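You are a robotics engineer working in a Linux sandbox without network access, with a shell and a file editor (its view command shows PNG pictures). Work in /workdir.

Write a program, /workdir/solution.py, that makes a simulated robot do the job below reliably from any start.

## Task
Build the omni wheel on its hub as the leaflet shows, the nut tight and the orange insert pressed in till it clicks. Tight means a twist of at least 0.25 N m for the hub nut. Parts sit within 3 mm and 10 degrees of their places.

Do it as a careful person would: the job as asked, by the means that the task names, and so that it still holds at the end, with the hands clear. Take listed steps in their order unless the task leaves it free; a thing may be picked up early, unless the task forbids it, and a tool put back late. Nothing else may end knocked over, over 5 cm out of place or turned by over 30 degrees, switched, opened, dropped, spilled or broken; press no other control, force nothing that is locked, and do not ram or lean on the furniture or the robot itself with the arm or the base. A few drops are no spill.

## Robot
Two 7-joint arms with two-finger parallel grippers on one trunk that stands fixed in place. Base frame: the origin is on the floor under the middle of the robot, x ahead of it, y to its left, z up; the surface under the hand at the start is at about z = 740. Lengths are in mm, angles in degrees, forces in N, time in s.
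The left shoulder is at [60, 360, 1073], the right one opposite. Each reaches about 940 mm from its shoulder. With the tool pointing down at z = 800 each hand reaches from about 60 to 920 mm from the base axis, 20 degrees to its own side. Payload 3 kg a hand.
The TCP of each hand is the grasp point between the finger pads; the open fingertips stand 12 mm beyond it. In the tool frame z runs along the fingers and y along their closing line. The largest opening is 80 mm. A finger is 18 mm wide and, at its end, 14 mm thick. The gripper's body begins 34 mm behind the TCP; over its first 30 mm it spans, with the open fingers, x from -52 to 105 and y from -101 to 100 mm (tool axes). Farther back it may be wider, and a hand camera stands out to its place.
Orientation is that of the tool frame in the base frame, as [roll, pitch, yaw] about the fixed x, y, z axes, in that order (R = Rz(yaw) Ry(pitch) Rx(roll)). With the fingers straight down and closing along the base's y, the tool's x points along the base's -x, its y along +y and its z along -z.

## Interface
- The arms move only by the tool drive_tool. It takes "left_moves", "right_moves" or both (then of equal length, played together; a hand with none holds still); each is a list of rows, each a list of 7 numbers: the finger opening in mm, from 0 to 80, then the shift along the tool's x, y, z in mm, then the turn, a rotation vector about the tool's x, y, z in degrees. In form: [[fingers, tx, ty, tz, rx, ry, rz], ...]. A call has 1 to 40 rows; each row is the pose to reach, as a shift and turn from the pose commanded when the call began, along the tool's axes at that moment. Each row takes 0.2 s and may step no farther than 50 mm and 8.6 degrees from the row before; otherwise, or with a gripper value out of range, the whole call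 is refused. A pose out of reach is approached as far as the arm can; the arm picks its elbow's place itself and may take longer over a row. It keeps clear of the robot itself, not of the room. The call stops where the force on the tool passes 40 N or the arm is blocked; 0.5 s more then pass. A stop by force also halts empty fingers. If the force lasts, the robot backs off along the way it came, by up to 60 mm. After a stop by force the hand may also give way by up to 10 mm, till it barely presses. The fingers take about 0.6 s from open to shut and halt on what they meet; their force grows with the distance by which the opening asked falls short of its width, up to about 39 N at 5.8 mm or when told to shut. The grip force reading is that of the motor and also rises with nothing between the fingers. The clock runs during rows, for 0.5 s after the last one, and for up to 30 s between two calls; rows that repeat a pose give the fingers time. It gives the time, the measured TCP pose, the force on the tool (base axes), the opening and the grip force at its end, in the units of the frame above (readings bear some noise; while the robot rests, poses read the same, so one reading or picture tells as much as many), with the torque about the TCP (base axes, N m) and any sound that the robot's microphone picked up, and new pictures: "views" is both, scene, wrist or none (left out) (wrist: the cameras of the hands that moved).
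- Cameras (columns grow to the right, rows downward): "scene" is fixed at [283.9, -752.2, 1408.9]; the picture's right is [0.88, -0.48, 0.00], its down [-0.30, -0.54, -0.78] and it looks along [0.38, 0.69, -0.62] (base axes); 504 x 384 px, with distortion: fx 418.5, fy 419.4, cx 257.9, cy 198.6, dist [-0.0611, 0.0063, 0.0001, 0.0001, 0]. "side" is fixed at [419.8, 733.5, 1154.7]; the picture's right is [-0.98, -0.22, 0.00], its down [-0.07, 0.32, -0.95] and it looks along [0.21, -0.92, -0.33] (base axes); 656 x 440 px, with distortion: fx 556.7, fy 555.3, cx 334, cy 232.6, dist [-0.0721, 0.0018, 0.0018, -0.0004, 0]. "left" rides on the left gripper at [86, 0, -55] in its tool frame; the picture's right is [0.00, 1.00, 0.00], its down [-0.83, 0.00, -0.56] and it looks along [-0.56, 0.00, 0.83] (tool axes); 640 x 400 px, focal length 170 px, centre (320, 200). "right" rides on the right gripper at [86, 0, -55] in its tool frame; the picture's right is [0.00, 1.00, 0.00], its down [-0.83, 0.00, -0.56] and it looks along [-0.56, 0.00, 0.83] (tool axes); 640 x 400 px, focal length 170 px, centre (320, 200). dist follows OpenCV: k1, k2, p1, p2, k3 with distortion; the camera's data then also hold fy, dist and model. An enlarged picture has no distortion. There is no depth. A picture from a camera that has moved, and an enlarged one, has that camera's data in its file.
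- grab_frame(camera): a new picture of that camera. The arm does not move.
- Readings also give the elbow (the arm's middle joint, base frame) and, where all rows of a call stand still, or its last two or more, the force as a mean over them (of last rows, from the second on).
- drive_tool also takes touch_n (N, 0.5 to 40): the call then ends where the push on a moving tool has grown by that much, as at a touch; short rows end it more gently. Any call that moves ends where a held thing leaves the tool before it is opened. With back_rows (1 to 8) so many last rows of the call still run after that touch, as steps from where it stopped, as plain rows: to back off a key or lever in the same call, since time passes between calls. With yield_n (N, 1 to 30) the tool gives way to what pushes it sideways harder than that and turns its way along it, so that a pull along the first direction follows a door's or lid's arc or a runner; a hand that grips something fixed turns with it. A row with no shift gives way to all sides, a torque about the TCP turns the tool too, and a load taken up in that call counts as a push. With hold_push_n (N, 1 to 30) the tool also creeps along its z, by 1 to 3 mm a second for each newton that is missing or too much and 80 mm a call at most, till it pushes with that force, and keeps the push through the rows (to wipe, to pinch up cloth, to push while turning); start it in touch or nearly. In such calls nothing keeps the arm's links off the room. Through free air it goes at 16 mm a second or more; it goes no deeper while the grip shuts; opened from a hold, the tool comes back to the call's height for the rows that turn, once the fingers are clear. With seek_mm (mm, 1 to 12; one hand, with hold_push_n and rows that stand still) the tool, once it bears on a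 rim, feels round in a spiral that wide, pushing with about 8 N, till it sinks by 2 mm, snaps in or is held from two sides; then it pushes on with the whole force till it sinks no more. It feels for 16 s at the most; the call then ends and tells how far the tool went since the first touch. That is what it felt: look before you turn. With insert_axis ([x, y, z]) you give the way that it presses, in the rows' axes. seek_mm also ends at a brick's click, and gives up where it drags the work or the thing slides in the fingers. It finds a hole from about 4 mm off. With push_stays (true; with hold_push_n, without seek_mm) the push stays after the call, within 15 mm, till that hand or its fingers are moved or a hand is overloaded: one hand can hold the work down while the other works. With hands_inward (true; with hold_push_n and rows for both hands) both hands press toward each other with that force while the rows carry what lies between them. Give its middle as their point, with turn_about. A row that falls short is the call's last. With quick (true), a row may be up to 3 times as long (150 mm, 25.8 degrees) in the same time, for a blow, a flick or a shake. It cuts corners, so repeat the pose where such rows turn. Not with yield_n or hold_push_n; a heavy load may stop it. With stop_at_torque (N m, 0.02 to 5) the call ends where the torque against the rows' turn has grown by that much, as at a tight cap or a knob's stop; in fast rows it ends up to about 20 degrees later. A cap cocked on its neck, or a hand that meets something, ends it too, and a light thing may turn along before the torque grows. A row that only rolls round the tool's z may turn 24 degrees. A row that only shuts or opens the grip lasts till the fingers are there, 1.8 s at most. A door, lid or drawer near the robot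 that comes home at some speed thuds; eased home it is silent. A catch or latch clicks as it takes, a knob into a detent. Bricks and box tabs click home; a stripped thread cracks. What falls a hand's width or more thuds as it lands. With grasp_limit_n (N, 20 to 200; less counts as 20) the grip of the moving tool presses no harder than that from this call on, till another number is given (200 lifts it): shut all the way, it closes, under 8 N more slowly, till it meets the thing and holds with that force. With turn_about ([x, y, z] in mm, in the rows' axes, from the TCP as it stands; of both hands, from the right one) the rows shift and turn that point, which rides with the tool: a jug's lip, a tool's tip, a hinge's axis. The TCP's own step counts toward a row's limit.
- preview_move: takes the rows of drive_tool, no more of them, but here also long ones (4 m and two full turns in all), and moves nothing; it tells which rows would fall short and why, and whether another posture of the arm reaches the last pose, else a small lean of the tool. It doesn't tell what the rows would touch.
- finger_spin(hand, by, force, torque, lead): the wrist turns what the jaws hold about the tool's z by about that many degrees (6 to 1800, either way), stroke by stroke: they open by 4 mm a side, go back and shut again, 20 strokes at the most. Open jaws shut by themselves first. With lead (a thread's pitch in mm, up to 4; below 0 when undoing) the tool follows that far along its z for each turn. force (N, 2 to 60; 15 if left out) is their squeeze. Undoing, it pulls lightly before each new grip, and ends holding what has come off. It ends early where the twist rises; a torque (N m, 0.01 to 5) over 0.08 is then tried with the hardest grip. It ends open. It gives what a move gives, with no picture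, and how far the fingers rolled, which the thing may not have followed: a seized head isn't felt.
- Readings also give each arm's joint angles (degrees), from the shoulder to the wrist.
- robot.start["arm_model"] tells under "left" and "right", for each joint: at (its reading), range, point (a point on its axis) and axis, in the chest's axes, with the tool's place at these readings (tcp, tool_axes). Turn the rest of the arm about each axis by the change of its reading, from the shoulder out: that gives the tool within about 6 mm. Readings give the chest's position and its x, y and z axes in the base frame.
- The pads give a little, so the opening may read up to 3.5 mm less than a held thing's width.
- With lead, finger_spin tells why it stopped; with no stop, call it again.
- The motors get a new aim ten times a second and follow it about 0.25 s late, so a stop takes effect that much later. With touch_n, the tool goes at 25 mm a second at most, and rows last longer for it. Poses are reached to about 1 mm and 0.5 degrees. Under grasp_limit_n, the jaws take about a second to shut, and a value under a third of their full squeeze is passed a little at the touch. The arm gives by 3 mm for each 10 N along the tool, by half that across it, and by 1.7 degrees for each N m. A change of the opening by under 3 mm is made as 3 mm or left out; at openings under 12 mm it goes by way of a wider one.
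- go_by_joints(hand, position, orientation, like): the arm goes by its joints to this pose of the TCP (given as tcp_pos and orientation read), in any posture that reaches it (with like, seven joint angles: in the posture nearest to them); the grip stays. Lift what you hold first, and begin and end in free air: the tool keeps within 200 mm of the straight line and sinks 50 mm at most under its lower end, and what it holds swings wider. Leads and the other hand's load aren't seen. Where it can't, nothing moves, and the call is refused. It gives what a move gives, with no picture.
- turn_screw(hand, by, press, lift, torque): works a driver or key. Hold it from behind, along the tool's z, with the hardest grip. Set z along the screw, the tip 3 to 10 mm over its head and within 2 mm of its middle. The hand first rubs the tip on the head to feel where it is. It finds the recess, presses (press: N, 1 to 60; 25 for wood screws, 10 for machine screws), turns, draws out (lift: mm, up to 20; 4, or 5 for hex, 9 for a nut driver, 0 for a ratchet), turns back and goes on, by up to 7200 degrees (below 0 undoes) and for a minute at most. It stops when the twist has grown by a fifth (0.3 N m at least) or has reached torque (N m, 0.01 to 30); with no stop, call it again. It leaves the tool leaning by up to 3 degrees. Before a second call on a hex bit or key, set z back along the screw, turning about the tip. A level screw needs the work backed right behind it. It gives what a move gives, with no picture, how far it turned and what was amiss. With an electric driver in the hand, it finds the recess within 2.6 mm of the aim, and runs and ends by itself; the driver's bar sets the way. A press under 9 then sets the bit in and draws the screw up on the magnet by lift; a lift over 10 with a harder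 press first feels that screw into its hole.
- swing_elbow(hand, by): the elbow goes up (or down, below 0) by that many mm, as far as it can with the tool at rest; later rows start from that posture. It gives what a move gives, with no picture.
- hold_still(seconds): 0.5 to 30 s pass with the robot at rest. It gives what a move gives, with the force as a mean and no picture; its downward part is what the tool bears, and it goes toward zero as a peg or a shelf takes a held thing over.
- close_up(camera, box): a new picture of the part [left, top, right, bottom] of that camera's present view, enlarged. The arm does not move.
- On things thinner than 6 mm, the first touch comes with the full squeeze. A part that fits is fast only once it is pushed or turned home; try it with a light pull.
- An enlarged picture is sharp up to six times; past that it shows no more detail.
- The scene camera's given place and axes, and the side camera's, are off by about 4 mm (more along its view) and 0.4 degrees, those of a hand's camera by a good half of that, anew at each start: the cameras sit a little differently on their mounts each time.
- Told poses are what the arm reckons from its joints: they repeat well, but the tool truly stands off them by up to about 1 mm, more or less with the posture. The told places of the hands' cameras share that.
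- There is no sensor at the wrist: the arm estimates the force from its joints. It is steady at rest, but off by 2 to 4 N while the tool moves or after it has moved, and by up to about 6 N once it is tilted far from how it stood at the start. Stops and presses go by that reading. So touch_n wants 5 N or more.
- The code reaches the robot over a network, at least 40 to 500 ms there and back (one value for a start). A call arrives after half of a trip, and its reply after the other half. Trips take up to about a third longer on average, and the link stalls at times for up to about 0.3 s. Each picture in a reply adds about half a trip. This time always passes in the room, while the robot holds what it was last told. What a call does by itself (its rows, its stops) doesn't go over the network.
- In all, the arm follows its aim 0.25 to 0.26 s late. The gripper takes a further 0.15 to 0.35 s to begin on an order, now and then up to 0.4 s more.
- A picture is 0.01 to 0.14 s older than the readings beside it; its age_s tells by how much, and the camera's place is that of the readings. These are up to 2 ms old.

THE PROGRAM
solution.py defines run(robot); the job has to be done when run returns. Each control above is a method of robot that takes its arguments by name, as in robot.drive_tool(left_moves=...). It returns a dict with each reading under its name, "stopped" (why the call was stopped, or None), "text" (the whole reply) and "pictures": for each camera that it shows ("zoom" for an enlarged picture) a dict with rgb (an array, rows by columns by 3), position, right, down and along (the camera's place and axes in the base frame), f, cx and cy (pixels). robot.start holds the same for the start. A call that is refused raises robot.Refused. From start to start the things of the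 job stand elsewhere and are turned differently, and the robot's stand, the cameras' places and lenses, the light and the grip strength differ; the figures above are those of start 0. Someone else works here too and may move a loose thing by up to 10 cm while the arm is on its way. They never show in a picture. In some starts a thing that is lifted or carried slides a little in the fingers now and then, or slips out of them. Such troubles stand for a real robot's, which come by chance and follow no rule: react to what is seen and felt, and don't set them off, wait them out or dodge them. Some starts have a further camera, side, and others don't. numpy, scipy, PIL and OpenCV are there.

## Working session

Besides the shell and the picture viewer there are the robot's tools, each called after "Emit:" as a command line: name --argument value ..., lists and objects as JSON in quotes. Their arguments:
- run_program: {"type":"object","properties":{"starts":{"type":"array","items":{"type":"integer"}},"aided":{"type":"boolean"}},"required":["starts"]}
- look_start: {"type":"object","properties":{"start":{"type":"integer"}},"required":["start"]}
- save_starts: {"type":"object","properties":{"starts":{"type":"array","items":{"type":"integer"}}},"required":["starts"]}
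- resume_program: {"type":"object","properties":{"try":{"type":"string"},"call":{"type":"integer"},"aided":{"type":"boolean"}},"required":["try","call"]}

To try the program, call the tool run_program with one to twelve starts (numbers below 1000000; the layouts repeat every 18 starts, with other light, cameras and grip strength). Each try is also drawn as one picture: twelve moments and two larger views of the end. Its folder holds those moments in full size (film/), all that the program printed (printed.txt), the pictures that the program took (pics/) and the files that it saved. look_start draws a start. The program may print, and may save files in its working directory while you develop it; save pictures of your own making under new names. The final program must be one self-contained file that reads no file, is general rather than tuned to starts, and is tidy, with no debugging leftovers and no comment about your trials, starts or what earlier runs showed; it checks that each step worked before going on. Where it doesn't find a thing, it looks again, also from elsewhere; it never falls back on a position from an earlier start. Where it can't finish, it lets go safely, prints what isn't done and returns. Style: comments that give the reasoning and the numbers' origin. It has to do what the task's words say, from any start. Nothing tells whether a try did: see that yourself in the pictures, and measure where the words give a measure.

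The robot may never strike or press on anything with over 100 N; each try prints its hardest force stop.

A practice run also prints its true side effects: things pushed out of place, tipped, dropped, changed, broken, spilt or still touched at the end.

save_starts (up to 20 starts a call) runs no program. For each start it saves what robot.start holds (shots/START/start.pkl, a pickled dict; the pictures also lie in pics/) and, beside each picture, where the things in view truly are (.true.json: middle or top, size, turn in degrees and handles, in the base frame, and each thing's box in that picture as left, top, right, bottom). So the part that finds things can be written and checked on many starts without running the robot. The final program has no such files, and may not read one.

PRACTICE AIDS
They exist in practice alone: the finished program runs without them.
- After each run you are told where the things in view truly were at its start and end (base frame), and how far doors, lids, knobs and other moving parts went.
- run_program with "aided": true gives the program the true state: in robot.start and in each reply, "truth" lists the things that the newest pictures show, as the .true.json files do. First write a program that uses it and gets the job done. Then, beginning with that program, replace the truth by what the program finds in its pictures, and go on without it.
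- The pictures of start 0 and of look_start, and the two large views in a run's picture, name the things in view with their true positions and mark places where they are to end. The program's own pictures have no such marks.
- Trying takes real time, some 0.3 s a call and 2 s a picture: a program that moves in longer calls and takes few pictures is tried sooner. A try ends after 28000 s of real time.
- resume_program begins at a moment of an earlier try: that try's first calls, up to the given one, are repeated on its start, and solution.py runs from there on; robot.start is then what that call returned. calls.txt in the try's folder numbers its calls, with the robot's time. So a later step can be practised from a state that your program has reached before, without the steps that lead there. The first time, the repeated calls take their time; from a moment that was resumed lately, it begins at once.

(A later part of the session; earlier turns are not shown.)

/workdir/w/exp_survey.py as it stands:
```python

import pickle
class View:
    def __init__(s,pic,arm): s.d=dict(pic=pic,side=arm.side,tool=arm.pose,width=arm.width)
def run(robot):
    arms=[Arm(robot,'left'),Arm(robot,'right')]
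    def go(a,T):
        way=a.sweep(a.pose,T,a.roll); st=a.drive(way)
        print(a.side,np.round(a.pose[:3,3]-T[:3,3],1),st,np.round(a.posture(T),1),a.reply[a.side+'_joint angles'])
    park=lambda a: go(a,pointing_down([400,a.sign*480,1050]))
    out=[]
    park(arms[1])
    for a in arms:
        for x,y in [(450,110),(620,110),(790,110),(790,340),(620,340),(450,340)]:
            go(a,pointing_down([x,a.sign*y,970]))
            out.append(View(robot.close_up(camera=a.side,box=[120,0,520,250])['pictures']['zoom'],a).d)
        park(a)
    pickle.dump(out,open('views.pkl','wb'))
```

Emit:
run_program --starts '[0,1,2,3,4,5,6,7,8]'

```text
start 0: the program ran to its end; ended at 31 s after 27 calls; force stops 0; side effects: none; picture: runs/013_start0/film.png
truly, at the start (base frame, mm): white middle plate middle [757.0, 72.0, 755.0], turned 104.0 degrees; blue top plate middle [766.0, -336.0, 749.0], turned -170.0 degrees; red roller middle [810.0, -124.0, 750.0], turned 154.0 degrees; red roller middle [638.0, 201.0, 750.0], turned -120.0 degrees; red roller middle [486.0, -174.0, 750.0], turned 107.0 degrees; red roller middle [595.0, -51.0, 750.0], turned -11.0 degrees; red roller middle [553.0, -44.0, 750.0], turned -81.0 degrees; red roller middle [540.0, -134.0, 750.0], turned -12.0 degrees; red roller middle [380.0, -25.0, 750.0], turned 75.0 degrees; red roller middle [752.0, -190.0, 750.0], turned 132.0 degrees; red roller middle [453.0, -9.0, 750.0], turned 72.0 degrees; red roller middle [551.0, -303.0, 750.0], turned -10.0 degrees; red roller middle [588.0, -130.0, 750.0], turned -15.0 degrees; red roller middle [446.0, -345.0, 750.0], turned -56.0 degrees; hub nut middle [518.0, -298.0, 745.0], turned -81.0 degrees; orange hub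 insert middle [813.0, -63.0, 749.0], turned -60.0 degrees
truly, at the end (base frame, mm): white middle plate middle [757.0, 72.0, 755.0], turned 104.0 degrees; blue top plate middle [766.0, -336.0, 749.0], turned -170.0 degrees; red roller middle [810.0, -124.0, 750.0], turned 154.0 degrees; red roller middle [638.0, 201.0, 750.0], turned -120.0 degrees; red roller middle [486.0, -174.0, 750.0], turned 107.0 degrees; red roller middle [595.0, -51.0, 750.0], turned -11.0 degrees; red roller middle [553.0, -44.0, 750.0], turned -81.0 degrees; red roller middle [540.0, -134.0, 750.0], turned -12.0 degrees; red roller middle [380.0, -25.0, 750.0], turned 75.0 degrees; red roller middle [752.0, -190.0, 750.0], turned 132.0 degrees; red roller middle [453.0, -9.0, 750.0], turned 72.0 degrees; red roller middle [551.0, -303.0, 750.0], turned -10.0 degrees; red roller middle [588.0, -130.0, 750.0], turned -15.0 degrees; red roller middle [446.0, -345.0, 750.0], turned -56.0 degrees; hub nut middle [518.0, -298.0, 745.0], turned -81.0 degrees; orange hub insert middle [813.0, -63.0, 749.0], turned -60.0 degrees
right [-0.2 -0.2 -0.3] None [390.6 -19.5   0. ] [-5.4, -33.2, -13.5, 153.3, -8.3, 59.3, -12.6]
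left [-0.2 -0.2  0.4] None [330.   32.7   0. ] [18.7, -6.3, 14.1, 142.0, 2.0, 43.9, 31.3]
left [ 0.7 -0.2 -1.4] None [184.   24.1   0. ] [14.8, 17.8, 9.9, 110.7, -3.8, 52.0, 26.5]
left [-0.8 -0.2  1.1] None [28.  18.9  0. ] [14.8, 49.1, 7.1, 59.1, -5.5, 72.1, 21.1]
left [ 0.8 -0.5 -1. ] None [68.9  1.6  0. ] [-1.6, 38.7, 4.4, 77.1, -3.0, 64.4, 3.1]
left [-0.6  0.1  0.8] None [235.8   2.1   0. ] [-3.0, 9.0, 5.1, 123.0, -0.9, 48.0, 2.7]
left [ 0.5 -0.2 -0.4] None [399.6   3.    0. ] [-2.0, -18.3, 5.2, 154.8, 2.2, 43.5, 1.4]
left [-0.4 -0.1  0.6] None [390.7 -19.4   0. ] [-11.4, -32.7, -7.7, 153.3, -4.8, 59.2, -15.5]
right [-0.2  0.4 -1.3] None [330.1  32.7   0. ] [14.6, -6.1, 18.3, 141.9, 2.5, 44.0, 31.0]
right [ 0.6 -0.8 -0.3] None [184.1  24.1   0. ] [11.2, 18.0, 13.7, 110.6, -5.5, 52.4, 27.7]
right [-0.5  0.7  1.3] None [28.  18.9  0. ] [13.0, 49.5, 10.2, 58.8, -7.9, 72.3, 22.2]
right [0.6 0.5 0.1] None [68.9  1.6  0. ] [-4.0, 38.6, 7.6, 77.5, -4.9, 64.1, 4.0]
right [-0.5 -1.4 -1.1] None [235.8   2.    0. ] [-6.4, 9.1, 8.5, 123.2, -2.1, 47.5, 3.5]
right [0.3 0.4 0.7] None [399.6   2.9   0. ] [-4.9, -18.7, 8.3, 155.0, 3.9, 43.4, 0.1]
right [ 0.9 -0.1  1.2] None [390.6 -19.5   0. ] [-14.1, -32.0, -5.1, 152.7, -3.2, 59.7, -16.8]

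start 1: the program ran to its end; ended at 37 s after 27 calls; force stops 0; side effects: none; picture: runs/013_start1/film.png
truly, at the start (base frame, mm): white middle plate middle [779.0, 166.0, 755.0], turned -20.0 degrees; blue top plate middle [767.0, -163.0, 749.0], turned -167.0 degrees; red roller middle [849.0, 297.0, 750.0], turned 89.0 degrees; red roller middle [599.0, 70.0, 750.0], turned 163.0 degrees; red roller middle [582.0, -5.0, 750.0], turned 15.0 degrees; red roller middle [458.0, 47.0, 750.0], turned -44.0 degrees; red roller middle [680.0, 300.0, 750.0], turned -121.0 degrees; red roller middle [642.0, 336.0, 750.0], turned 55.0 degrees; red roller middle [566.0, -80.0, 750.0], turned -59.0 degrees; red roller middle [657.0, -101.0, 758.0], turned -96.0 degrees; red roller middle [600.0, -222.0, 758.0], turned -87.0 degrees; red roller middle [658.0, -327.0, 750.0], turned 155.0 degrees; red roller middle [422.0, -201.0, 750.0], turned 58.0 degrees; red roller middle [532.0, -264.0, 750.0], turned 76.0 degrees; hub nut middle [492.0, -68.0, 745.0], turned -34.0 degrees; orange hub insert middle [524.0, -185.0, 749.0], turned 66.0 degrees
truly, at the end (base frame, mm): white middle plate middle [779.0, 166.0, 755.0], turned -20.0 degrees; blue top plate middle [767.0, -163.0, 749.0], turned -167.0 degrees; red roller middle [849.0, 297.0, 750.0], turned 89.0 degrees; red roller middle [599.0, 70.0, 750.0], turned 163.0 degrees; red roller middle [582.0, -5.0, 750.0], turned 15.0 degrees; red roller middle [458.0, 47.0, 750.0], turned -44.0 degrees; red roller middle [680.0, 300.0, 750.0], turned -121.0 degrees; red roller middle [642.0, 336.0, 750.0], turned 55.0 degrees; red roller middle [566.0, -80.0, 750.0], turned -59.0 degrees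; red roller middle [657.0, -101.0, 758.0], turned -96.0 degrees; red roller middle [600.0, -222.0, 758.0], turned -87.0 degrees; red roller middle [658.0, -327.0, 750.0], turned 155.0 degrees; red roller middle [422.0, -201.0, 750.0], turned 58.0 degrees; red roller middle [532.0, -264.0, 750.0], turned 76.0 degrees; hub nut middle [492.0, -68.0, 745.0], turned -34.0 degrees; orange hub insert middle [524.0, -185.0, 749.0], turned 66.0 degrees
right [-1.  -0.7 -0.5] None [390.6 -19.4   0. ] [-3.1, -33.6, -15.9, 153.3, -9.9, 59.7, -11.5]
left [ 0.  -0.1  0. ] None [330.   32.7   0. ] [19.1, -6.2, 13.7, 142.0, 1.9, 43.9, 31.5]
left [ 0.6 -0.3 -0.7] None [184.   24.1   0. ] [15.2, 17.8, 9.5, 110.6, -3.6, 52.1, 26.5]
left [-0.3 -0.7  0.6] None [27.9 18.9  0. ] [15.1, 49.4, 6.8, 58.6, -5.4, 72.4, 21.2]
left [ 0.5 -0.4  0.2] None [68.8  1.6  0. ] [-1.5, 38.4, 4.2, 77.4, -2.7, 64.3, 2.8]
left [ 0.8 -0.1 -0.7] None [235.8   2.    0. ] [-2.6, 9.3, 4.8, 122.7, -1.0, 48.1, 2.6]
left [-0.9  0.  -0.6] None [399.5   2.9   0. ] [-1.7, -18.6, 4.8, 155.2, 2.3, 43.2, 1.1]
left [-0.3 -0.8  0. ] None [390.6 -19.4   0. ] [-11.2, -32.8, -7.9, 153.4, -4.7, 59.1, -15.1]
right [ 1.5  0.5 -0.8] None [330.   32.7   0. ] [17.2, -5.6, 15.6, 141.4, 1.7, 44.5, 31.6]
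right [-0.4 -0.4  0.5] None [184.   24.1   0. ] [13.4, 17.5, 11.3, 111.0, -4.1, 51.8, 26.8]
right [0.4 1.6 0.2] None [27.9 18.9  0. ] [14.3, 49.7, 8.2, 58.3, -6.3, 72.4, 21.5]
right [ 1.4 -0.5  0.6] None [68.8  1.6  0. ] [-2.6, 38.6, 5.6, 77.2, -3.6, 64.2, 3.1]
right [-0.8 -0.9 -0.6] None [235.8   2.    0. ] [-4.2, 9.1, 6.3, 123.0, -1.3, 47.9, 2.8]
right [ 0.3 -0.5  0.3] None [399.5   2.9   0. ] [-3.1, -18.6, 6.2, 155.0, 3.0, 43.4, 0.7]
right [ 1.  -0.2  1.3] None [390.6 -19.4   0. ] [-12.4, -32.4, -6.6, 153.0, -4.4, 59.3, -16.0]

start 2: the program ran to its end; ended at 38 s after 27 calls; force stops 0; side effects: none; picture: runs/013_start2/film.png
truly, at the start (base frame, mm): white middle plate middle [774.0, 202.0, 755.0], turned 90.0 degrees; blue top plate middle [749.0, -185.0, 749.0], turned 177.0 degrees; red roller middle [484.0, -108.0, 750.0], turned -74.0 degrees; red roller middle [465.0, 101.0, 750.0], turned 32.0 degrees; red roller middle [596.0, 273.0, 750.0], turned 86.0 degrees; red roller middle [672.0, 269.0, 750.0], turned 100.0 degrees; red roller middle [785.0, 62.0, 750.0], turned 168.0 degrees; red roller middle [538.0, 47.0, 750.0], turned -135.0 degrees; red roller middle [738.0, -291.0, 750.0], turned -78.0 degrees; red roller middle [810.0, -344.0, 750.0], turned -48.0 degrees; red roller middle [563.0, -358.0, 750.0], turned -22.0 degrees; red roller middle [798.0, -6.0, 750.0], turned -49.0 degrees; red roller middle [468.0, 8.0, 750.0], turned 83.0 degrees; red roller middle [562.0, -1.0, 750.0], turned 83.0 degrees; hub nut middle [413.0, -151.0, 745.0], turned 93.0 degrees; orange hub insert middle [816.0, -85.0, 749.0], turned 101.0 degrees
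truly, at the end (base frame, mm): white middle plate middle [774.0, 202.0, 755.0], turned 90.0 degrees; blue top plate middle [749.0, -185.0, 749.0], turned 177.0 degrees; red roller middle [484.0, -108.0, 750.0], turned -74.0 degrees; red roller middle [465.0, 101.0, 750.0], turned 32.0 degrees; red roller middle [596.0, 273.0, 750.0], turned 86.0 degrees; red roller middle [672.0, 269.0, 750.0], turned 100.0 degrees; red roller middle [785.0, 62.0, 750.0], turned 168.0 degrees; red roller middle [538.0, 47.0, 750.0], turned -135.0 degrees; red roller middle [738.0, -291.0, 750.0], turned -78.0 degrees; red roller middle [810.0, -344.0, 750.0], turned -48.0 degrees; red roller middle [563.0, -358.0, 750.0], turned -22.0 degrees; red roller middle [798.0, -6.0, 750.0], turned -49.0 degrees; red roller middle [468.0, 8.0, 750.0], turned 83.0 degrees; red roller middle [562.0, -1.0, 750.0], turned 83.0 degrees; hub nut middle [413.0, -151.0, 745.0], turned 93.0 degrees; orange hub insert middle [816.0, -85.0, 749.0], turned 101.0 degrees
right [-0.2 -1.4 -0.2] None [390.6 -19.5   0. ] [-7.6, -32.9, -11.7, 153.2, -7.1, 59.3, -14.0]
left [-0.4 -0.7 -0.1] None [330.   32.7   0. ] [16.0, -6.2, 16.8, 141.9, 2.4, 44.1, 31.2]
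left [0.9 0.5 0. ] None [183.9  24.1   0. ] [12.4, 17.9, 12.4, 110.6, -4.7, 52.1, 27.2]
left [-0.7 -2.   2.1] None [27.9 18.9  0. ] [13.8, 49.5, 9.1, 58.5, -7.2, 72.6, 21.4]
left [-0.2 -0.2 -2. ] None [68.9  1.6  0. ] [-3.2, 38.5, 6.4, 77.7, -4.2, 64.0, 3.6]
left [-0.8  0.4 -1.2] None [235.8   2.1   0. ] [-5.1, 8.9, 7.2, 123.4, -1.6, 47.2, 3.1]
left [ 0.3 -1.2  0.6] None [399.6   3.    0. ] [-3.7, -18.6, 7.2, 154.9, 3.2, 43.5, 0.8]
left [-0.1 -1.   0.4] None [390.8 -19.4   0. ] [-14.4, -32.5, -4.8, 153.3, -2.9, 59.2, -17.0]
right [ 1.1  1.  -1.3] None [330.3  32.6   0. ] [12.1, -5.8, 20.7, 141.5, 2.5, 44.4, 31.0]
right [ 0.5 -0.5 -0.4] None [184.2  24.    0. ] [9.0, 18.1, 16.0, 110.8, -5.8, 52.1, 27.7]
right [-0.2 -0.7  2. ] None [28.1 18.9  0. ] [12.0, 49.1, 11.8, 59.7, -9.5, 71.7, 22.6]
right [-0.6  1.  -0.7] None [68.9  1.5  0. ] [-4.9, 38.6, 9.0, 77.6, -6.3, 64.4, 5.2]
right [-1.1 -0.4 -0.3] None [235.9   2.    0. ] [-8.2, 9.0, 10.3, 123.2, -1.9, 47.7, 3.6]
right [ 0.8 -0.9  1.2] None [399.7   2.9   0. ] [-9.0, -18.8, 12.3, 154.6, 5.6, 43.9, -1.6]
right [ 0.  -0.8  0.1] None [390.6 -19.5   0. ] [-17.6, -32.2, -2.0, 153.3, -1.1, 58.9, -19.0]

start 3: the program ran to its end; ended at 29 s after 27 calls; force stops 0; side effects: none; picture: runs/013_start3/film.png
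truly, at the start (base frame, mm): white middle plate middle [767.0, 173.0, 755.0], turned 91.0 degrees; blue top plate middle [771.0, -187.0, 749.0], turned -3.0 degrees; red roller middle [516.0, 340.0, 750.0], turned -83.0 degrees; red roller middle [686.0, 321.0, 750.0], turned 58.0 degrees; red roller middle [522.0, 16.0, 750.0], turned 68.0 degrees; red roller middle [462.0, 155.0, 750.0], turned 110.0 degrees; red roller middle [822.0, -65.0, 750.0], turned 9.0 degrees; red roller middle [760.0, 284.0, 750.0], turned -48.0 degrees; red roller middle [746.0, -77.0, 750.0], turned -87.0 degrees; red roller middle [703.0, -300.0, 750.0], turned -12.0 degrees; red roller middle [455.0, 17.0, 750.0], turned -32.0 degrees; red roller middle [798.0, 1.0, 750.0], turned 63.0 degrees; red roller middle [528.0, -222.0, 750.0], turned 3.0 degrees; red roller middle [640.0, -185.0, 758.0], turned -34.0 degrees; hub nut middle [458.0, -211.0, 745.0], turned 12.0 degrees; orange hub insert middle [590.0, -24.0, 749.0], turned 110.0 degrees
truly, at the end (base frame, mm): white middle plate middle [767.0, 173.0, 755.0], turned 91.0 degrees; blue top plate middle [771.0, -187.0, 749.0], turned -3.0 degrees; red roller middle [516.0, 340.0, 750.0], turned -83.0 degrees; red roller middle [686.0, 321.0, 750.0], turned 58.0 degrees; red roller middle [522.0, 16.0, 750.0], turned 68.0 degrees; red roller middle [462.0, 155.0, 750.0], turned 110.0 degrees; red roller middle [822.0, -65.0, 750.0], turned 9.0 degrees; red roller middle [760.0, 284.0, 750.0], turned -48.0 degrees; red roller middle [746.0, -77.0, 750.0], turned -87.0 degrees; red roller middle [703.0, -300.0, 750.0], turned -12.0 degrees; red roller middle [455.0, 17.0, 750.0], turned -32.0 degrees; red roller middle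 [798.0, 1.0, 750.0], turned 63.0 degrees; red roller middle [528.0, -222.0, 750.0], turned 3.0 degrees; red roller middle [640.0, -185.0, 758.0], turned -34.0 degrees; hub nut middle [458.0, -211.0, 745.0], turned 12.0 degrees; orange hub insert middle [590.0, -24.0, 749.0], turned 110.0 degrees
right [-0.3 -0.1 -0.1] None [390.6 -19.4   0. ] [-7.4, -33.1, -11.6, 153.4, -7.2, 59.3, -13.6]
left [-0.1 -0.2 -0.2] None [330.2  32.6   0. ] [16.0, -6.3, 16.8, 142.0, 2.4, 44.1, 31.0]
left [0.4 0.4 0.5] None [184.1  24.    0. ] [12.4, 17.8, 12.4, 110.6, -4.7, 52.2, 27.1]
left [-0.5 -1.2 -0.5] None [28.  18.9  0. ] [13.7, 49.5, 9.1, 58.7, -7.2, 72.4, 21.9]
left [0.3 0.  0.9] None [68.8  1.5  0. ] [-3.3, 38.4, 6.5, 77.4, -4.2, 64.2, 3.5]
left [ 0.4 -0.7 -0.7] None [235.7   2.    0. ] [-5.2, 9.3, 7.4, 122.8, -1.5, 47.9, 3.0]
left [ 0.4 -0.2 -1. ] None [399.5   2.9   0. ] [-3.9, -18.5, 7.2, 155.2, 3.5, 42.9, 0.3]
left [-0.3 -1.3  1.7] None [390.5 -19.5   0. ] [-13.3, -32.8, -5.7, 153.3, -3.9, 59.3, -15.7]
right [ 0.5  0.1 -0.8] None [329.8  32.7   0. ] [12.4, -6.1, 20.4, 141.7, 2.9, 44.2, 30.6]
right [ 0.4 -0.8  0.2] None [183.8  24.1   0. ] [9.3, 18.0, 15.7, 110.7, -6.0, 52.3, 27.8]
right [-0.2 -1.2  0.8] None [27.8 18.9  0. ] [12.0, 49.4, 11.6, 59.1, -9.1, 72.1, 22.8]
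right [0.4 0.9 0.3] None [68.8  1.6  0. ] [-5.0, 38.6, 9.0, 77.4, -6.0, 64.2, 4.8]
right [-1.1 -1.7  0.1] None [235.7   2.1   0. ] [-8.0, 9.0, 10.1, 123.0, -2.3, 48.1, 3.2]
right [1.3 0.6 0. ] None [399.5   3.    0. ] [-6.4, -18.4, 9.9, 154.7, 4.2, 43.7, 0.3]
right [ 0.  -0.6  1.1] None [390.6 -19.4   0. ] [-16.9, -32.4, -2.7, 153.2, -1.3, 59.2, -18.7]

start 4: the program ran to its end; ended at 38 s after 27 calls; force stops 0; side effects: none; picture: runs/013_start4/film.png
truly, at the start (base frame, mm): white middle plate middle [757.0, 275.0, 755.0], turned -92.0 degrees; blue top plate middle [773.0, -112.0, 749.0], turned -98.0 degrees; red roller middle [790.0, 394.0, 750.0], turned -161.0 degrees; red roller middle [661.0, 299.0, 758.0], turned -164.0 degrees; red roller middle [533.0, 368.0, 750.0], turned 43.0 degrees; red roller middle [523.0, 434.0, 750.0], turned -53.0 degrees; red roller middle [688.0, 400.0, 750.0], turned -98.0 degrees; red roller middle [457.0, 112.0, 750.0], turned 127.0 degrees; red roller middle [551.0, -251.0, 750.0], turned 25.0 degrees; red roller middle [490.0, -26.0, 750.0], turned 97.0 degrees; red roller middle [432.0, -63.0, 750.0], turned -141.0 degrees; red roller middle [817.0, 93.0, 750.0], turned 147.0 degrees; red roller middle [661.0, -9.0, 758.0], turned 7.0 degrees; red roller middle [557.0, 58.0, 750.0], turned -47.0 degrees; hub nut middle [542.0, 132.0, 745.0], turned 87.0 degrees; orange hub insert middle [483.0, 223.0, 749.0], turned 175.0 degrees
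truly, at the end (base frame, mm): white middle plate middle [757.0, 275.0, 755.0], turned -92.0 degrees; blue top plate middle [773.0, -112.0, 749.0], turned -98.0 degrees; red roller middle [790.0, 394.0, 750.0], turned -161.0 degrees; red roller middle [661.0, 299.0, 758.0], turned -164.0 degrees; red roller middle [533.0, 368.0, 750.0], turned 43.0 degrees; red roller middle [523.0, 434.0, 750.0], turned -53.0 degrees; red roller middle [688.0, 400.0, 750.0], turned -98.0 degrees; red roller middle [457.0, 112.0, 750.0], turned 127.0 degrees; red roller middle [551.0, -251.0, 750.0], turned 25.0 degrees; red roller middle [490.0, -26.0, 750.0], turned 97.0 degrees; red roller middle [432.0, -63.0, 750.0], turned -141.0 degrees; red roller middle [817.0, 93.0, 750.0], turned 147.0 degrees; red roller middle [661.0, -9.0, 758.0], turned 7.0 degrees; red roller middle [557.0, 58.0, 750.0], turned -47.0 degrees; hub nut middle [542.0, 132.0, 745.0], turned 87.0 degrees; orange hub insert middle [483.0, 223.0, 749.0], turned 175.0 degrees
right [-0.4 -0.4  0.5] None [390.5 -19.4   0. ] [3.8, -34.9, -22.4, 152.9, -14.3, 60.6, -7.9]
left [-0.7 -0.1 -0.4] None [330.   32.7   0. ] [10.2, -6.5, 22.6, 142.0, 3.4, 44.1, 30.4]
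left [ 0.7 -0.5  0.4] None [184.  24.   0.] [7.5, 18.3, 17.7, 110.5, -6.9, 52.3, 28.6]
left [ 0.  -0.2 -0.6] None [27.9 18.9  0. ] [11.2, 49.8, 13.3, 59.0, -10.5, 72.1, 23.0]
left [ 0.1 -0.9  0.9] None [68.7  1.6  0. ] [-6.3, 38.7, 10.8, 77.5, -7.0, 64.3, 5.0]
left [-0.3  1.   0. ] None [235.7   2.    0. ] [-11.8, 9.2, 14.2, 123.1, -3.6, 47.9, 4.5]
left [ 0.2 -0.5  0.3] None [399.5   2.9   0. ] [-9.7, -18.9, 13.3, 154.8, 5.9, 44.0, -1.3]
left [-0.2  0.   0.7] None [390.5 -19.5   0. ] [-19.3, -32.4, -0.3, 153.3, 0.3, 59.1, -19.7]
right [ 0.4 -0.5 -1.7] None [329.9  32.7   0. ] [24.7, -5.7, 7.9, 141.8, 0.8, 44.1, 32.1]
right [0.6 0.2 0.5] None [183.9  24.1   0. ] [20.0, 17.4, 4.3, 110.7, -1.6, 51.9, 25.0]
right [ 0.4 -0.3  0.3] None [27.9 18.9  0. ] [18.5, 49.1, 0.7, 59.0, -0.6, 71.9, 19.0]
right [-1.4  0.2 -0.5] None [68.7  1.6  0. ] [2.9, 37.9, -1.9, 78.3, 1.4, 63.7, 0.7]
right [0.2 0.3 0.1] None [235.7   2.1   0. ] [4.1, 8.9, -2.0, 123.1, 0.4, 47.6, 1.8]
right [-0.5  0.8  2. ] None [399.5   3.    0. ] [4.3, -18.6, -1.3, 154.7, -0.8, 44.2, 4.0]
right [ 1.2 -0.1 -0.5] None [390.5 -19.4   0. ] [-5.8, -32.6, -13.1, 152.9, -7.9, 59.6, -12.7]

start 5: the program ran to its end; ended at 43 s after 27 calls; force stops 0; side effects: none; picture: runs/013_start5/film.png
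truly, at the start (base frame, mm): white middle plate middle [764.0, 207.0, 755.0], turned -84.0 degrees; blue top plate middle [751.0, -206.0, 749.0], turned -93.0 degrees; red roller middle [407.0, 173.0, 750.0], turned 53.0 degrees; red roller middle [630.0, 153.0, 758.0], turned 97.0 degrees; red roller middle [796.0, 50.0, 750.0], turned 56.0 degrees; red roller middle [632.0, 318.0, 750.0], turned 102.0 degrees; red roller middle [494.0, 165.0, 750.0], turned 164.0 degrees; red roller middle [491.0, -81.0, 750.0], turned -124.0 degrees; red roller middle [561.0, -8.0, 750.0], turned 172.0 degrees; red roller middle [548.0, -313.0, 750.0], turned 124.0 degrees; red roller middle [492.0, -259.0, 750.0], turned -20.0 degrees; red roller middle [485.0, 55.0, 750.0], turned -41.0 degrees; red roller middle [542.0, -173.0, 750.0], turned -102.0 degrees; red roller middle [442.0, 113.0, 750.0], turned 94.0 degrees; hub nut middle [479.0, -153.0, 745.0], turned 96.0 degrees; orange hub insert middle [799.0, -26.0, 749.0], turned 29.0 degrees
truly, at the end (base frame, mm): white middle plate middle [764.0, 207.0, 755.0], turned -84.0 degrees; blue top plate middle [751.0, -206.0, 749.0], turned -93.0 degrees; red roller middle [407.0, 173.0, 750.0], turned 53.0 degrees; red roller middle [630.0, 153.0, 758.0], turned 97.0 degrees; red roller middle [796.0, 50.0, 750.0], turned 56.0 degrees; red roller middle [632.0, 318.0, 750.0], turned 102.0 degrees; red roller middle [494.0, 165.0, 750.0], turned 164.0 degrees; red roller middle [491.0, -81.0, 750.0], turned -124.0 degrees; red roller middle [561.0, -8.0, 750.0], turned 172.0 degrees; red roller middle [548.0, -313.0, 750.0], turned 124.0 degrees; red roller middle [492.0, -259.0, 750.0], turned -20.0 degrees; red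 roller middle [485.0, 55.0, 750.0], turned -41.0 degrees; red roller middle [542.0, -173.0, 750.0], turned -102.0 degrees; red roller middle [442.0, 113.0, 750.0], turned 94.0 degrees; hub nut middle [479.0, -153.0, 745.0], turned 96.0 degrees; orange hub insert middle [799.0, -26.0, 749.0], turned 29.0 degrees
right [-0.5  0.4  0.1] None [390.3 -19.5   0. ] [-6.2, -33.2, -12.8, 153.3, -7.8, 59.4, -12.9]
left [-0.1 -0.3  0.4] None [329.7  32.7   0. ] [17.6, -6.3, 15.2, 142.0, 2.2, 43.9, 31.2]
left [ 0.8  0.1 -0.9] None [183.7  24.1   0. ] [13.8, 18.0, 10.9, 110.4, -4.1, 52.4, 26.6]
left [-0.6 -0.3  1.2] None [27.7 18.9  0. ] [14.3, 49.1, 7.9, 59.2, -6.2, 71.9, 21.3]
left [-0.7 -1.  -0.8] None [68.6  1.6  0. ] [-2.3, 38.3, 5.3, 77.9, -3.4, 63.8, 3.1]
left [0. 0. 1.] None [235.5   2.1   0. ] [-3.7, 9.1, 5.9, 122.7, -1.4, 48.2, 3.4]
left [-0.3  0.8 -0.4] None [399.3   3.    0. ] [-2.6, -18.5, 5.8, 154.9, 2.3, 43.6, 1.1]
left [0.9 0.3 0.2] None [390.4 -19.4   0. ] [-11.8, -32.2, -7.6, 153.0, -4.1, 59.3, -16.3]
right [-0.6 -0.3 -1.7] None [329.9  32.6   0. ] [13.7, -6.2, 19.1, 142.0, 2.7, 44.0, 30.9]
right [0.5 0.  0.3] None [183.8  24.    0. ] [10.5, 18.0, 14.5, 110.6, -5.6, 52.2, 27.9]
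right [0.2 1.7 0.2] None [27.8 18.9  0. ] [12.9, 50.2, 10.8, 57.7, -8.6, 73.1, 22.0]
right [-1.   0.3 -0.9] None [68.6  1.6  0. ] [-4.6, 38.4, 8.2, 78.0, -5.2, 63.8, 4.1]
right [ 0.8 -0.1 -0.4] None [235.5   2.    0. ] [-6.9, 9.3, 9.1, 122.8, -2.3, 47.7, 3.7]
right [ 0.  -0.2  0.2] None [399.3   2.9   0. ] [-5.5, -18.6, 8.8, 154.9, 4.1, 43.7, -0.1]
right [ 0.3  0.5 -0.1] None [390.3 -19.5   0. ] [-15.9, -32.3, -3.4, 153.3, -1.9, 59.0, -17.8]

start 6: the program ran to its end; ended at 30 s after 27 calls; force stops 0; side effects: none; picture: runs/013_start6/film.png
truly, at the start (base frame, mm): white middle plate middle [794.0, 227.0, 755.0], turned -89.0 degrees; blue top plate middle [765.0, -203.0, 749.0], turned -122.0 degrees; red roller middle [431.0, 55.0, 750.0], turned 10.0 degrees; red roller middle [798.0, -73.0, 750.0], turned 98.0 degrees; red roller middle [454.0, -45.0, 750.0], turned 68.0 degrees; red roller middle [645.0, 325.0, 750.0], turned -85.0 degrees; red roller middle [412.0, 155.0, 750.0], turned 12.0 degrees; red roller middle [701.0, 222.0, 750.0], turned 168.0 degrees; red roller middle [523.0, -50.0, 750.0], turned -179.0 degrees; red roller middle [644.0, -263.0, 750.0], turned 114.0 degrees; red roller middle [580.0, -6.0, 750.0], turned 21.0 degrees; red roller middle [638.0, -321.0, 750.0], turned 73.0 degrees; red roller middle [482.0, 93.0, 750.0], turned 174.0 degrees; red roller middle [482.0, -139.0, 750.0], turned 29.0 degrees; hub nut middle [596.0, 66.0, 745.0], turned -117.0 degrees; orange hub insert middle [480.0, 188.0, 749.0], turned -9.0 degrees
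truly, at the end (base frame, mm): white middle plate middle [794.0, 227.0, 755.0], turned -89.0 degrees; blue top plate middle [765.0, -203.0, 749.0], turned -122.0 degrees; red roller middle [431.0, 55.0, 750.0], turned 10.0 degrees; red roller middle [798.0, -73.0, 750.0], turned 98.0 degrees; red roller middle [454.0, -45.0, 750.0], turned 68.0 degrees; red roller middle [645.0, 325.0, 750.0], turned -85.0 degrees; red roller middle [412.0, 155.0, 750.0], turned 12.0 degrees; red roller middle [701.0, 222.0, 750.0], turned 168.0 degrees; red roller middle [523.0, -50.0, 750.0], turned -179.0 degrees; red roller middle [644.0, -263.0, 750.0], turned 114.0 degrees; red roller middle [580.0, -6.0, 750.0], turned 21.0 degrees; red roller middle [638.0, -321.0, 750.0], turned 73.0 degrees; red roller middle [482.0, 93.0, 750.0], turned 174.0 degrees; red roller middle [482.0, -139.0, 750.0], turned 29.0 degrees; hub nut middle [596.0, 66.0, 745.0], turned -117.0 degrees; orange hub insert middle [480.0, 188.0, 749.0], turned -9.0 degrees
right [-0.4 -0.8  0.5] None [390.5 -19.4   0. ] [-2.9, -33.7, -16.1, 153.2, -10.0, 59.8, -11.4]
left [ 0.   0.4 -0.9] None [330.   32.7   0. ] [14.3, -6.2, 18.5, 142.0, 2.7, 43.9, 30.6]
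left [0.5 0.4 0.6] None [183.9  24.1   0. ] [10.9, 17.9, 14.0, 110.7, -5.3, 52.1, 27.4]
left [-0.3  0.   0.8] None [27.9 18.9  0. ] [12.9, 49.6, 10.3, 58.7, -8.2, 72.4, 22.0]
left [-1.2  0.3 -1.1] None [68.7  1.6  0. ] [-4.0, 38.3, 7.6, 78.0, -5.1, 64.0, 4.4]
left [-0.6  0.2 -0.5] None [235.7   2.    0. ] [-6.4, 9.1, 8.6, 123.1, -1.9, 47.7, 3.1]
left [-0.3 -0.5  0.4] None [399.5   2.9   0. ] [-4.9, -18.7, 8.3, 155.0, 4.0, 43.6, 0.3]
left [ 1.  -0.3  0.7] None [390.5 -19.4   0. ] [-15.9, -32.0, -3.4, 152.9, -1.9, 59.4, -18.2]
right [ 0.2 -0.1 -2.2] None [330.   32.7   0. ] [17.4, -5.8, 15.3, 141.9, 2.0, 43.9, 31.2]
right [ 0.9 -0.3  0.1] None [183.9  24.1   0. ] [13.7, 17.9, 11.0, 110.4, -4.3, 52.3, 26.9]
right [0.2 0.7 1.2] None [27.9 18.9  0. ] [14.2, 49.4, 8.1, 58.7, -6.2, 72.2, 21.3]
right [-1.8 -0.3 -0.5] None [68.7  1.6  0. ] [-2.6, 38.0, 5.5, 78.3, -3.4, 63.8, 3.1]
right [ 0.8  0.6 -0.3] None [235.7   2.    0. ] [-3.7, 9.3, 5.9, 122.7, -1.6, 48.1, 3.7]
right [ 0.3 -0.2 -0.9] None [399.5   2.9   0. ] [-2.6, -18.5, 5.9, 155.1, 2.4, 43.0, 1.1]
right [ 0.7 -0.1  0.2] None [390.5 -19.4   0. ] [-11.9, -32.4, -7.3, 153.1, -4.3, 59.2, -16.0]

start 7: the program ran to its end; ended at 32 s after 27 calls; force stops 0; side effects: none; picture: runs/013_start7/film.png
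truly, at the start (base frame, mm): white middle plate middle [773.0, 132.0, 755.0], turned 107.0 degrees; blue top plate middle [788.0, -401.0, 749.0], turned -1.0 degrees; red roller middle [461.0, 67.0, 750.0], turned -3.0 degrees; red roller middle [818.0, -67.0, 750.0], turned 98.0 degrees; red roller middle [720.0, -234.0, 750.0], turned -100.0 degrees; red roller middle [564.0, 213.0, 750.0], turned -171.0 degrees; red roller middle [518.0, 151.0, 750.0], turned 141.0 degrees; red roller middle [498.0, -57.0, 750.0], turned 115.0 degrees; red roller middle [459.0, -109.0, 750.0], turned 109.0 degrees; red roller middle [446.0, -43.0, 750.0], turned 165.0 degrees; red roller middle [542.0, -148.0, 750.0], turned -65.0 degrees; red roller middle [589.0, -422.0, 750.0], turned -11.0 degrees; red roller middle [827.0, -196.0, 750.0], turned 76.0 degrees; red roller middle [509.0, -263.0, 750.0], turned 169.0 degrees; hub nut middle [573.0, -44.0, 745.0], turned -113.0 degrees; orange hub insert middle [808.0, -130.0, 749.0], turned -153.0 degrees
truly, at the end (base frame, mm): white middle plate middle [773.0, 132.0, 755.0], turned 107.0 degrees; blue top plate middle [788.0, -401.0, 749.0], turned -1.0 degrees; red roller middle [461.0, 67.0, 750.0], turned -3.0 degrees; red roller middle [818.0, -67.0, 750.0], turned 98.0 degrees; red roller middle [720.0, -234.0, 750.0], turned -100.0 degrees; red roller middle [564.0, 213.0, 750.0], turned -171.0 degrees; red roller middle [518.0, 151.0, 750.0], turned 141.0 degrees; red roller middle [498.0, -57.0, 750.0], turned 115.0 degrees; red roller middle [459.0, -109.0, 750.0], turned 109.0 degrees; red roller middle [446.0, -43.0, 750.0], turned 165.0 degrees; red roller middle [542.0, -148.0, 750.0], turned -65.0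 degrees; red roller middle [589.0, -422.0, 750.0], turned -11.0 degrees; red roller middle [827.0, -196.0, 750.0], turned 76.0 degrees; red roller middle [509.0, -263.0, 750.0], turned 169.0 degrees; hub nut middle [573.0, -44.0, 745.0], turned -113.0 degrees; orange hub insert middle [808.0, -130.0, 749.0], turned -153.0 degrees
right [-0.7 -0.2  0.2] None [390.5 -19.5   0. ] [-8.6, -33.0, -10.6, 153.3, -6.5, 59.2, -14.2]
left [-0.1  0.  -0.1] None [329.9  32.7   0. ] [17.7, -6.3, 15.1, 142.2, 2.0, 43.7, 31.2]
left [ 0.3  0.1 -0.9] None [183.9  24.1   0. ] [13.9, 17.9, 10.8, 110.6, -4.3, 52.1, 26.7]
left [0.3 0.  0.2] None [27.8 18.9  0. ] [14.3, 49.6, 7.8, 58.4, -5.9, 72.4, 21.4]
left [-0.1 -0.2  0.3] None [68.8  1.6  0. ] [-2.2, 38.3, 5.1, 77.7, -3.5, 64.0, 3.2]
left [-1.1  0.6 -1.2] None [235.7   2.1   0. ] [-3.6, 9.0, 5.8, 123.3, -1.5, 47.6, 3.2]
left [ 0.5 -0.3  1.8] None [399.5   3.    0. ] [-2.5, -18.4, 5.6, 154.5, 2.9, 44.0, 0.9]
left [ 0.9 -0.3  0.4] None [390.6 -19.4   0. ] [-11.9, -32.4, -7.1, 153.1, -4.6, 59.2, -15.7]
right [ 1.  -0.1 -0.7] None [330.1  32.6   0. ] [11.1, -6.1, 21.6, 141.7, 3.0, 44.2, 30.4]
right [-0.5  0.2  0.3] None [184.  24.   0.] [8.3, 17.9, 16.8, 111.0, -6.5, 52.0, 28.4]
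right [ 0.4 -1.4  0. ] None [28.  18.9  0. ] [11.6, 49.7, 12.5, 58.8, -10.0, 72.4, 22.8]
right [-0.4  1.5 -0.8] None [68.8  1.6  0. ] [-5.5, 38.7, 9.9, 77.6, -6.9, 64.3, 5.2]
right [-0.2 -0.4 -0.2] None [235.7   2.    0. ] [-9.0, 9.2, 11.2, 122.9, -2.4, 47.9, 3.7]
right [0.2 0.2 0.1] None [399.5   2.9   0. ] [-9.7, -18.9, 13.3, 154.9, 6.2, 43.6, -1.6]
right [0.  0.7 0. ] None [390.5 -19.5   0. ] [-18.2, -32.4, -1.2, 153.4, -0.5, 58.9, -19.0]

start 8: the program ran to its end; ended at 39 s after 27 calls; force stops 0; side effects: none; picture: runs/013_start8/film.png
truly, at the start (base frame, mm): white middle plate middle [769.0, 56.0, 755.0], turned -85.0 degrees; blue top plate middle [773.0, -254.0, 749.0], turned -106.0 degrees; red roller middle [433.0, -44.0, 750.0], turned 108.0 degrees; red roller middle [518.0, 16.0, 750.0], turned 69.0 degrees; red roller middle [529.0, -230.0, 750.0], turned 49.0 degrees; red roller middle [460.0, 35.0, 750.0], turned -18.0 degrees; red roller middle [511.0, 173.0, 750.0], turned -164.0 degrees; red roller middle [657.0, 172.0, 753.0], turned 3.0 degrees; red roller middle [479.0, -337.0, 750.0], turned -11.0 degrees; red roller middle [827.0, -50.0, 750.0], turned -7.0 degrees; red roller middle [566.0, -391.0, 750.0], turned -20.0 degrees; red roller middle [580.0, -115.0, 750.0], turned -6.0 degrees; red roller middle [423.0, -134.0, 750.0], turned 134.0 degrees; red roller middle [761.0, -385.0, 750.0], turned 162.0 degrees; hub nut middle [517.0, -116.0, 745.0], turned -63.0 degrees; orange hub insert middle [503.0, -234.0, 749.0], turned 65.0 degrees
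truly, at the end (base frame, mm): white middle plate middle [769.0, 56.0, 755.0], turned -85.0 degrees; blue top plate middle [773.0, -254.0, 749.0], turned -106.0 degrees; red roller middle [433.0, -44.0, 750.0], turned 108.0 degrees; red roller middle [518.0, 16.0, 750.0], turned 69.0 degrees; red roller middle [529.0, -230.0, 750.0], turned 49.0 degrees; red roller middle [460.0, 35.0, 750.0], turned -18.0 degrees; red roller middle [511.0, 173.0, 750.0], turned -164.0 degrees; red roller middle [657.0, 172.0, 753.0], turned 3.0 degrees; red roller middle [479.0, -337.0, 750.0], turned -11.0 degrees; red roller middle [827.0, -50.0, 750.0], turned -7.0 degrees; red roller middle [566.0, -391.0, 750.0], turned -20.0 degrees; red roller middle [580.0, -115.0, 750.0], turned -6.0 degrees; red roller middle [423.0, -134.0, 750.0], turned 134.0 degrees; red roller middle [761.0, -385.0, 750.0], turned 162.0 degrees; hub nut middle [517.0, -116.0, 745.0], turned -63.0 degrees; orange hub insert middle [503.0, -234.0, 749.0], turned 65.0 degrees
right [-0.7 -0.1  0. ] None [390.7 -19.5   0. ] [-7.0, -33.1, -12.1, 153.3, -7.4, 59.5, -13.5]
left [-0.5  0.4 -0.6] None [330.1  32.7   0. ] [17.8, -6.2, 14.9, 142.1, 2.1, 44.0, 31.2]
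left [ 0.8 -0.1  0.2] None [184.1  24.1   0. ] [14.0, 17.8, 10.7, 110.6, -4.0, 52.2, 26.7]
left [ 0.1 -1.2  1.7] None [28.1 18.9  0. ] [14.5, 49.3, 7.8, 58.7, -6.1, 72.2, 21.3]
left [-0.2 -0.8 -0.9] None [69.   1.6  0. ] [-2.1, 38.3, 5.1, 77.8, -3.4, 63.9, 3.3]
left [0.6 0.3 0.5] None [235.9   2.1   0. ] [-3.6, 9.3, 5.7, 122.5, -1.3, 48.3, 2.9]
left [-0.5 -0.6 -0.5] None [399.7   3.    0. ] [-2.5, -18.5, 5.8, 155.0, 2.6, 43.4, 1.1]
left [-0.2 -0.6 -0.4] None [390.8 -19.4   0. ] [-11.9, -32.7, -7.2, 153.5, -4.4, 59.0, -15.5]
right [ 1.8 -1.7 -1.6] None [330.2  32.7   0. ] [12.7, -6.1, 19.7, 141.9, 2.9, 43.8, 30.1]
right [-1.   0.9  0.9] None [184.2  24.1   0. ] [10.0, 17.7, 15.2, 111.0, -6.3, 52.0, 28.8]
right [ 0.1  0.7 -0.8] None [28.1 18.9  0. ] [12.4, 50.1, 11.4, 58.1, -9.0, 72.9, 22.2]
right [-0.1  0.7 -1. ] None [69.   1.6  0. ] [-4.7, 38.9, 8.7, 77.1, -5.9, 64.7, 4.7]
right [-0.3 -0.8 -1.1] None [235.9   2.    0. ] [-7.6, 9.2, 9.8, 123.1, -2.2, 47.5, 3.7]
right [0.2 0.7 0.3] None [399.7   2.9   0. ] [-8.1, -18.9, 11.6, 155.1, 5.4, 43.2, -0.9]
right [ 0.3 -0.4  0.7] None [390.7 -19.5   0. ] [-16.8, -32.1, -2.6, 153.0, -1.5, 59.3, -18.3]
```

```bash
cd /workdir && sed -i '/print(a.side/d' w/exp_survey.py && cat src/a_head.py src/d_arm.py w/exp_survey.py > solution.py; ls runs/013_start0
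```

```text
calls.txt
film
film.png
pics
printed.txt
solution.py
views.pkl
```

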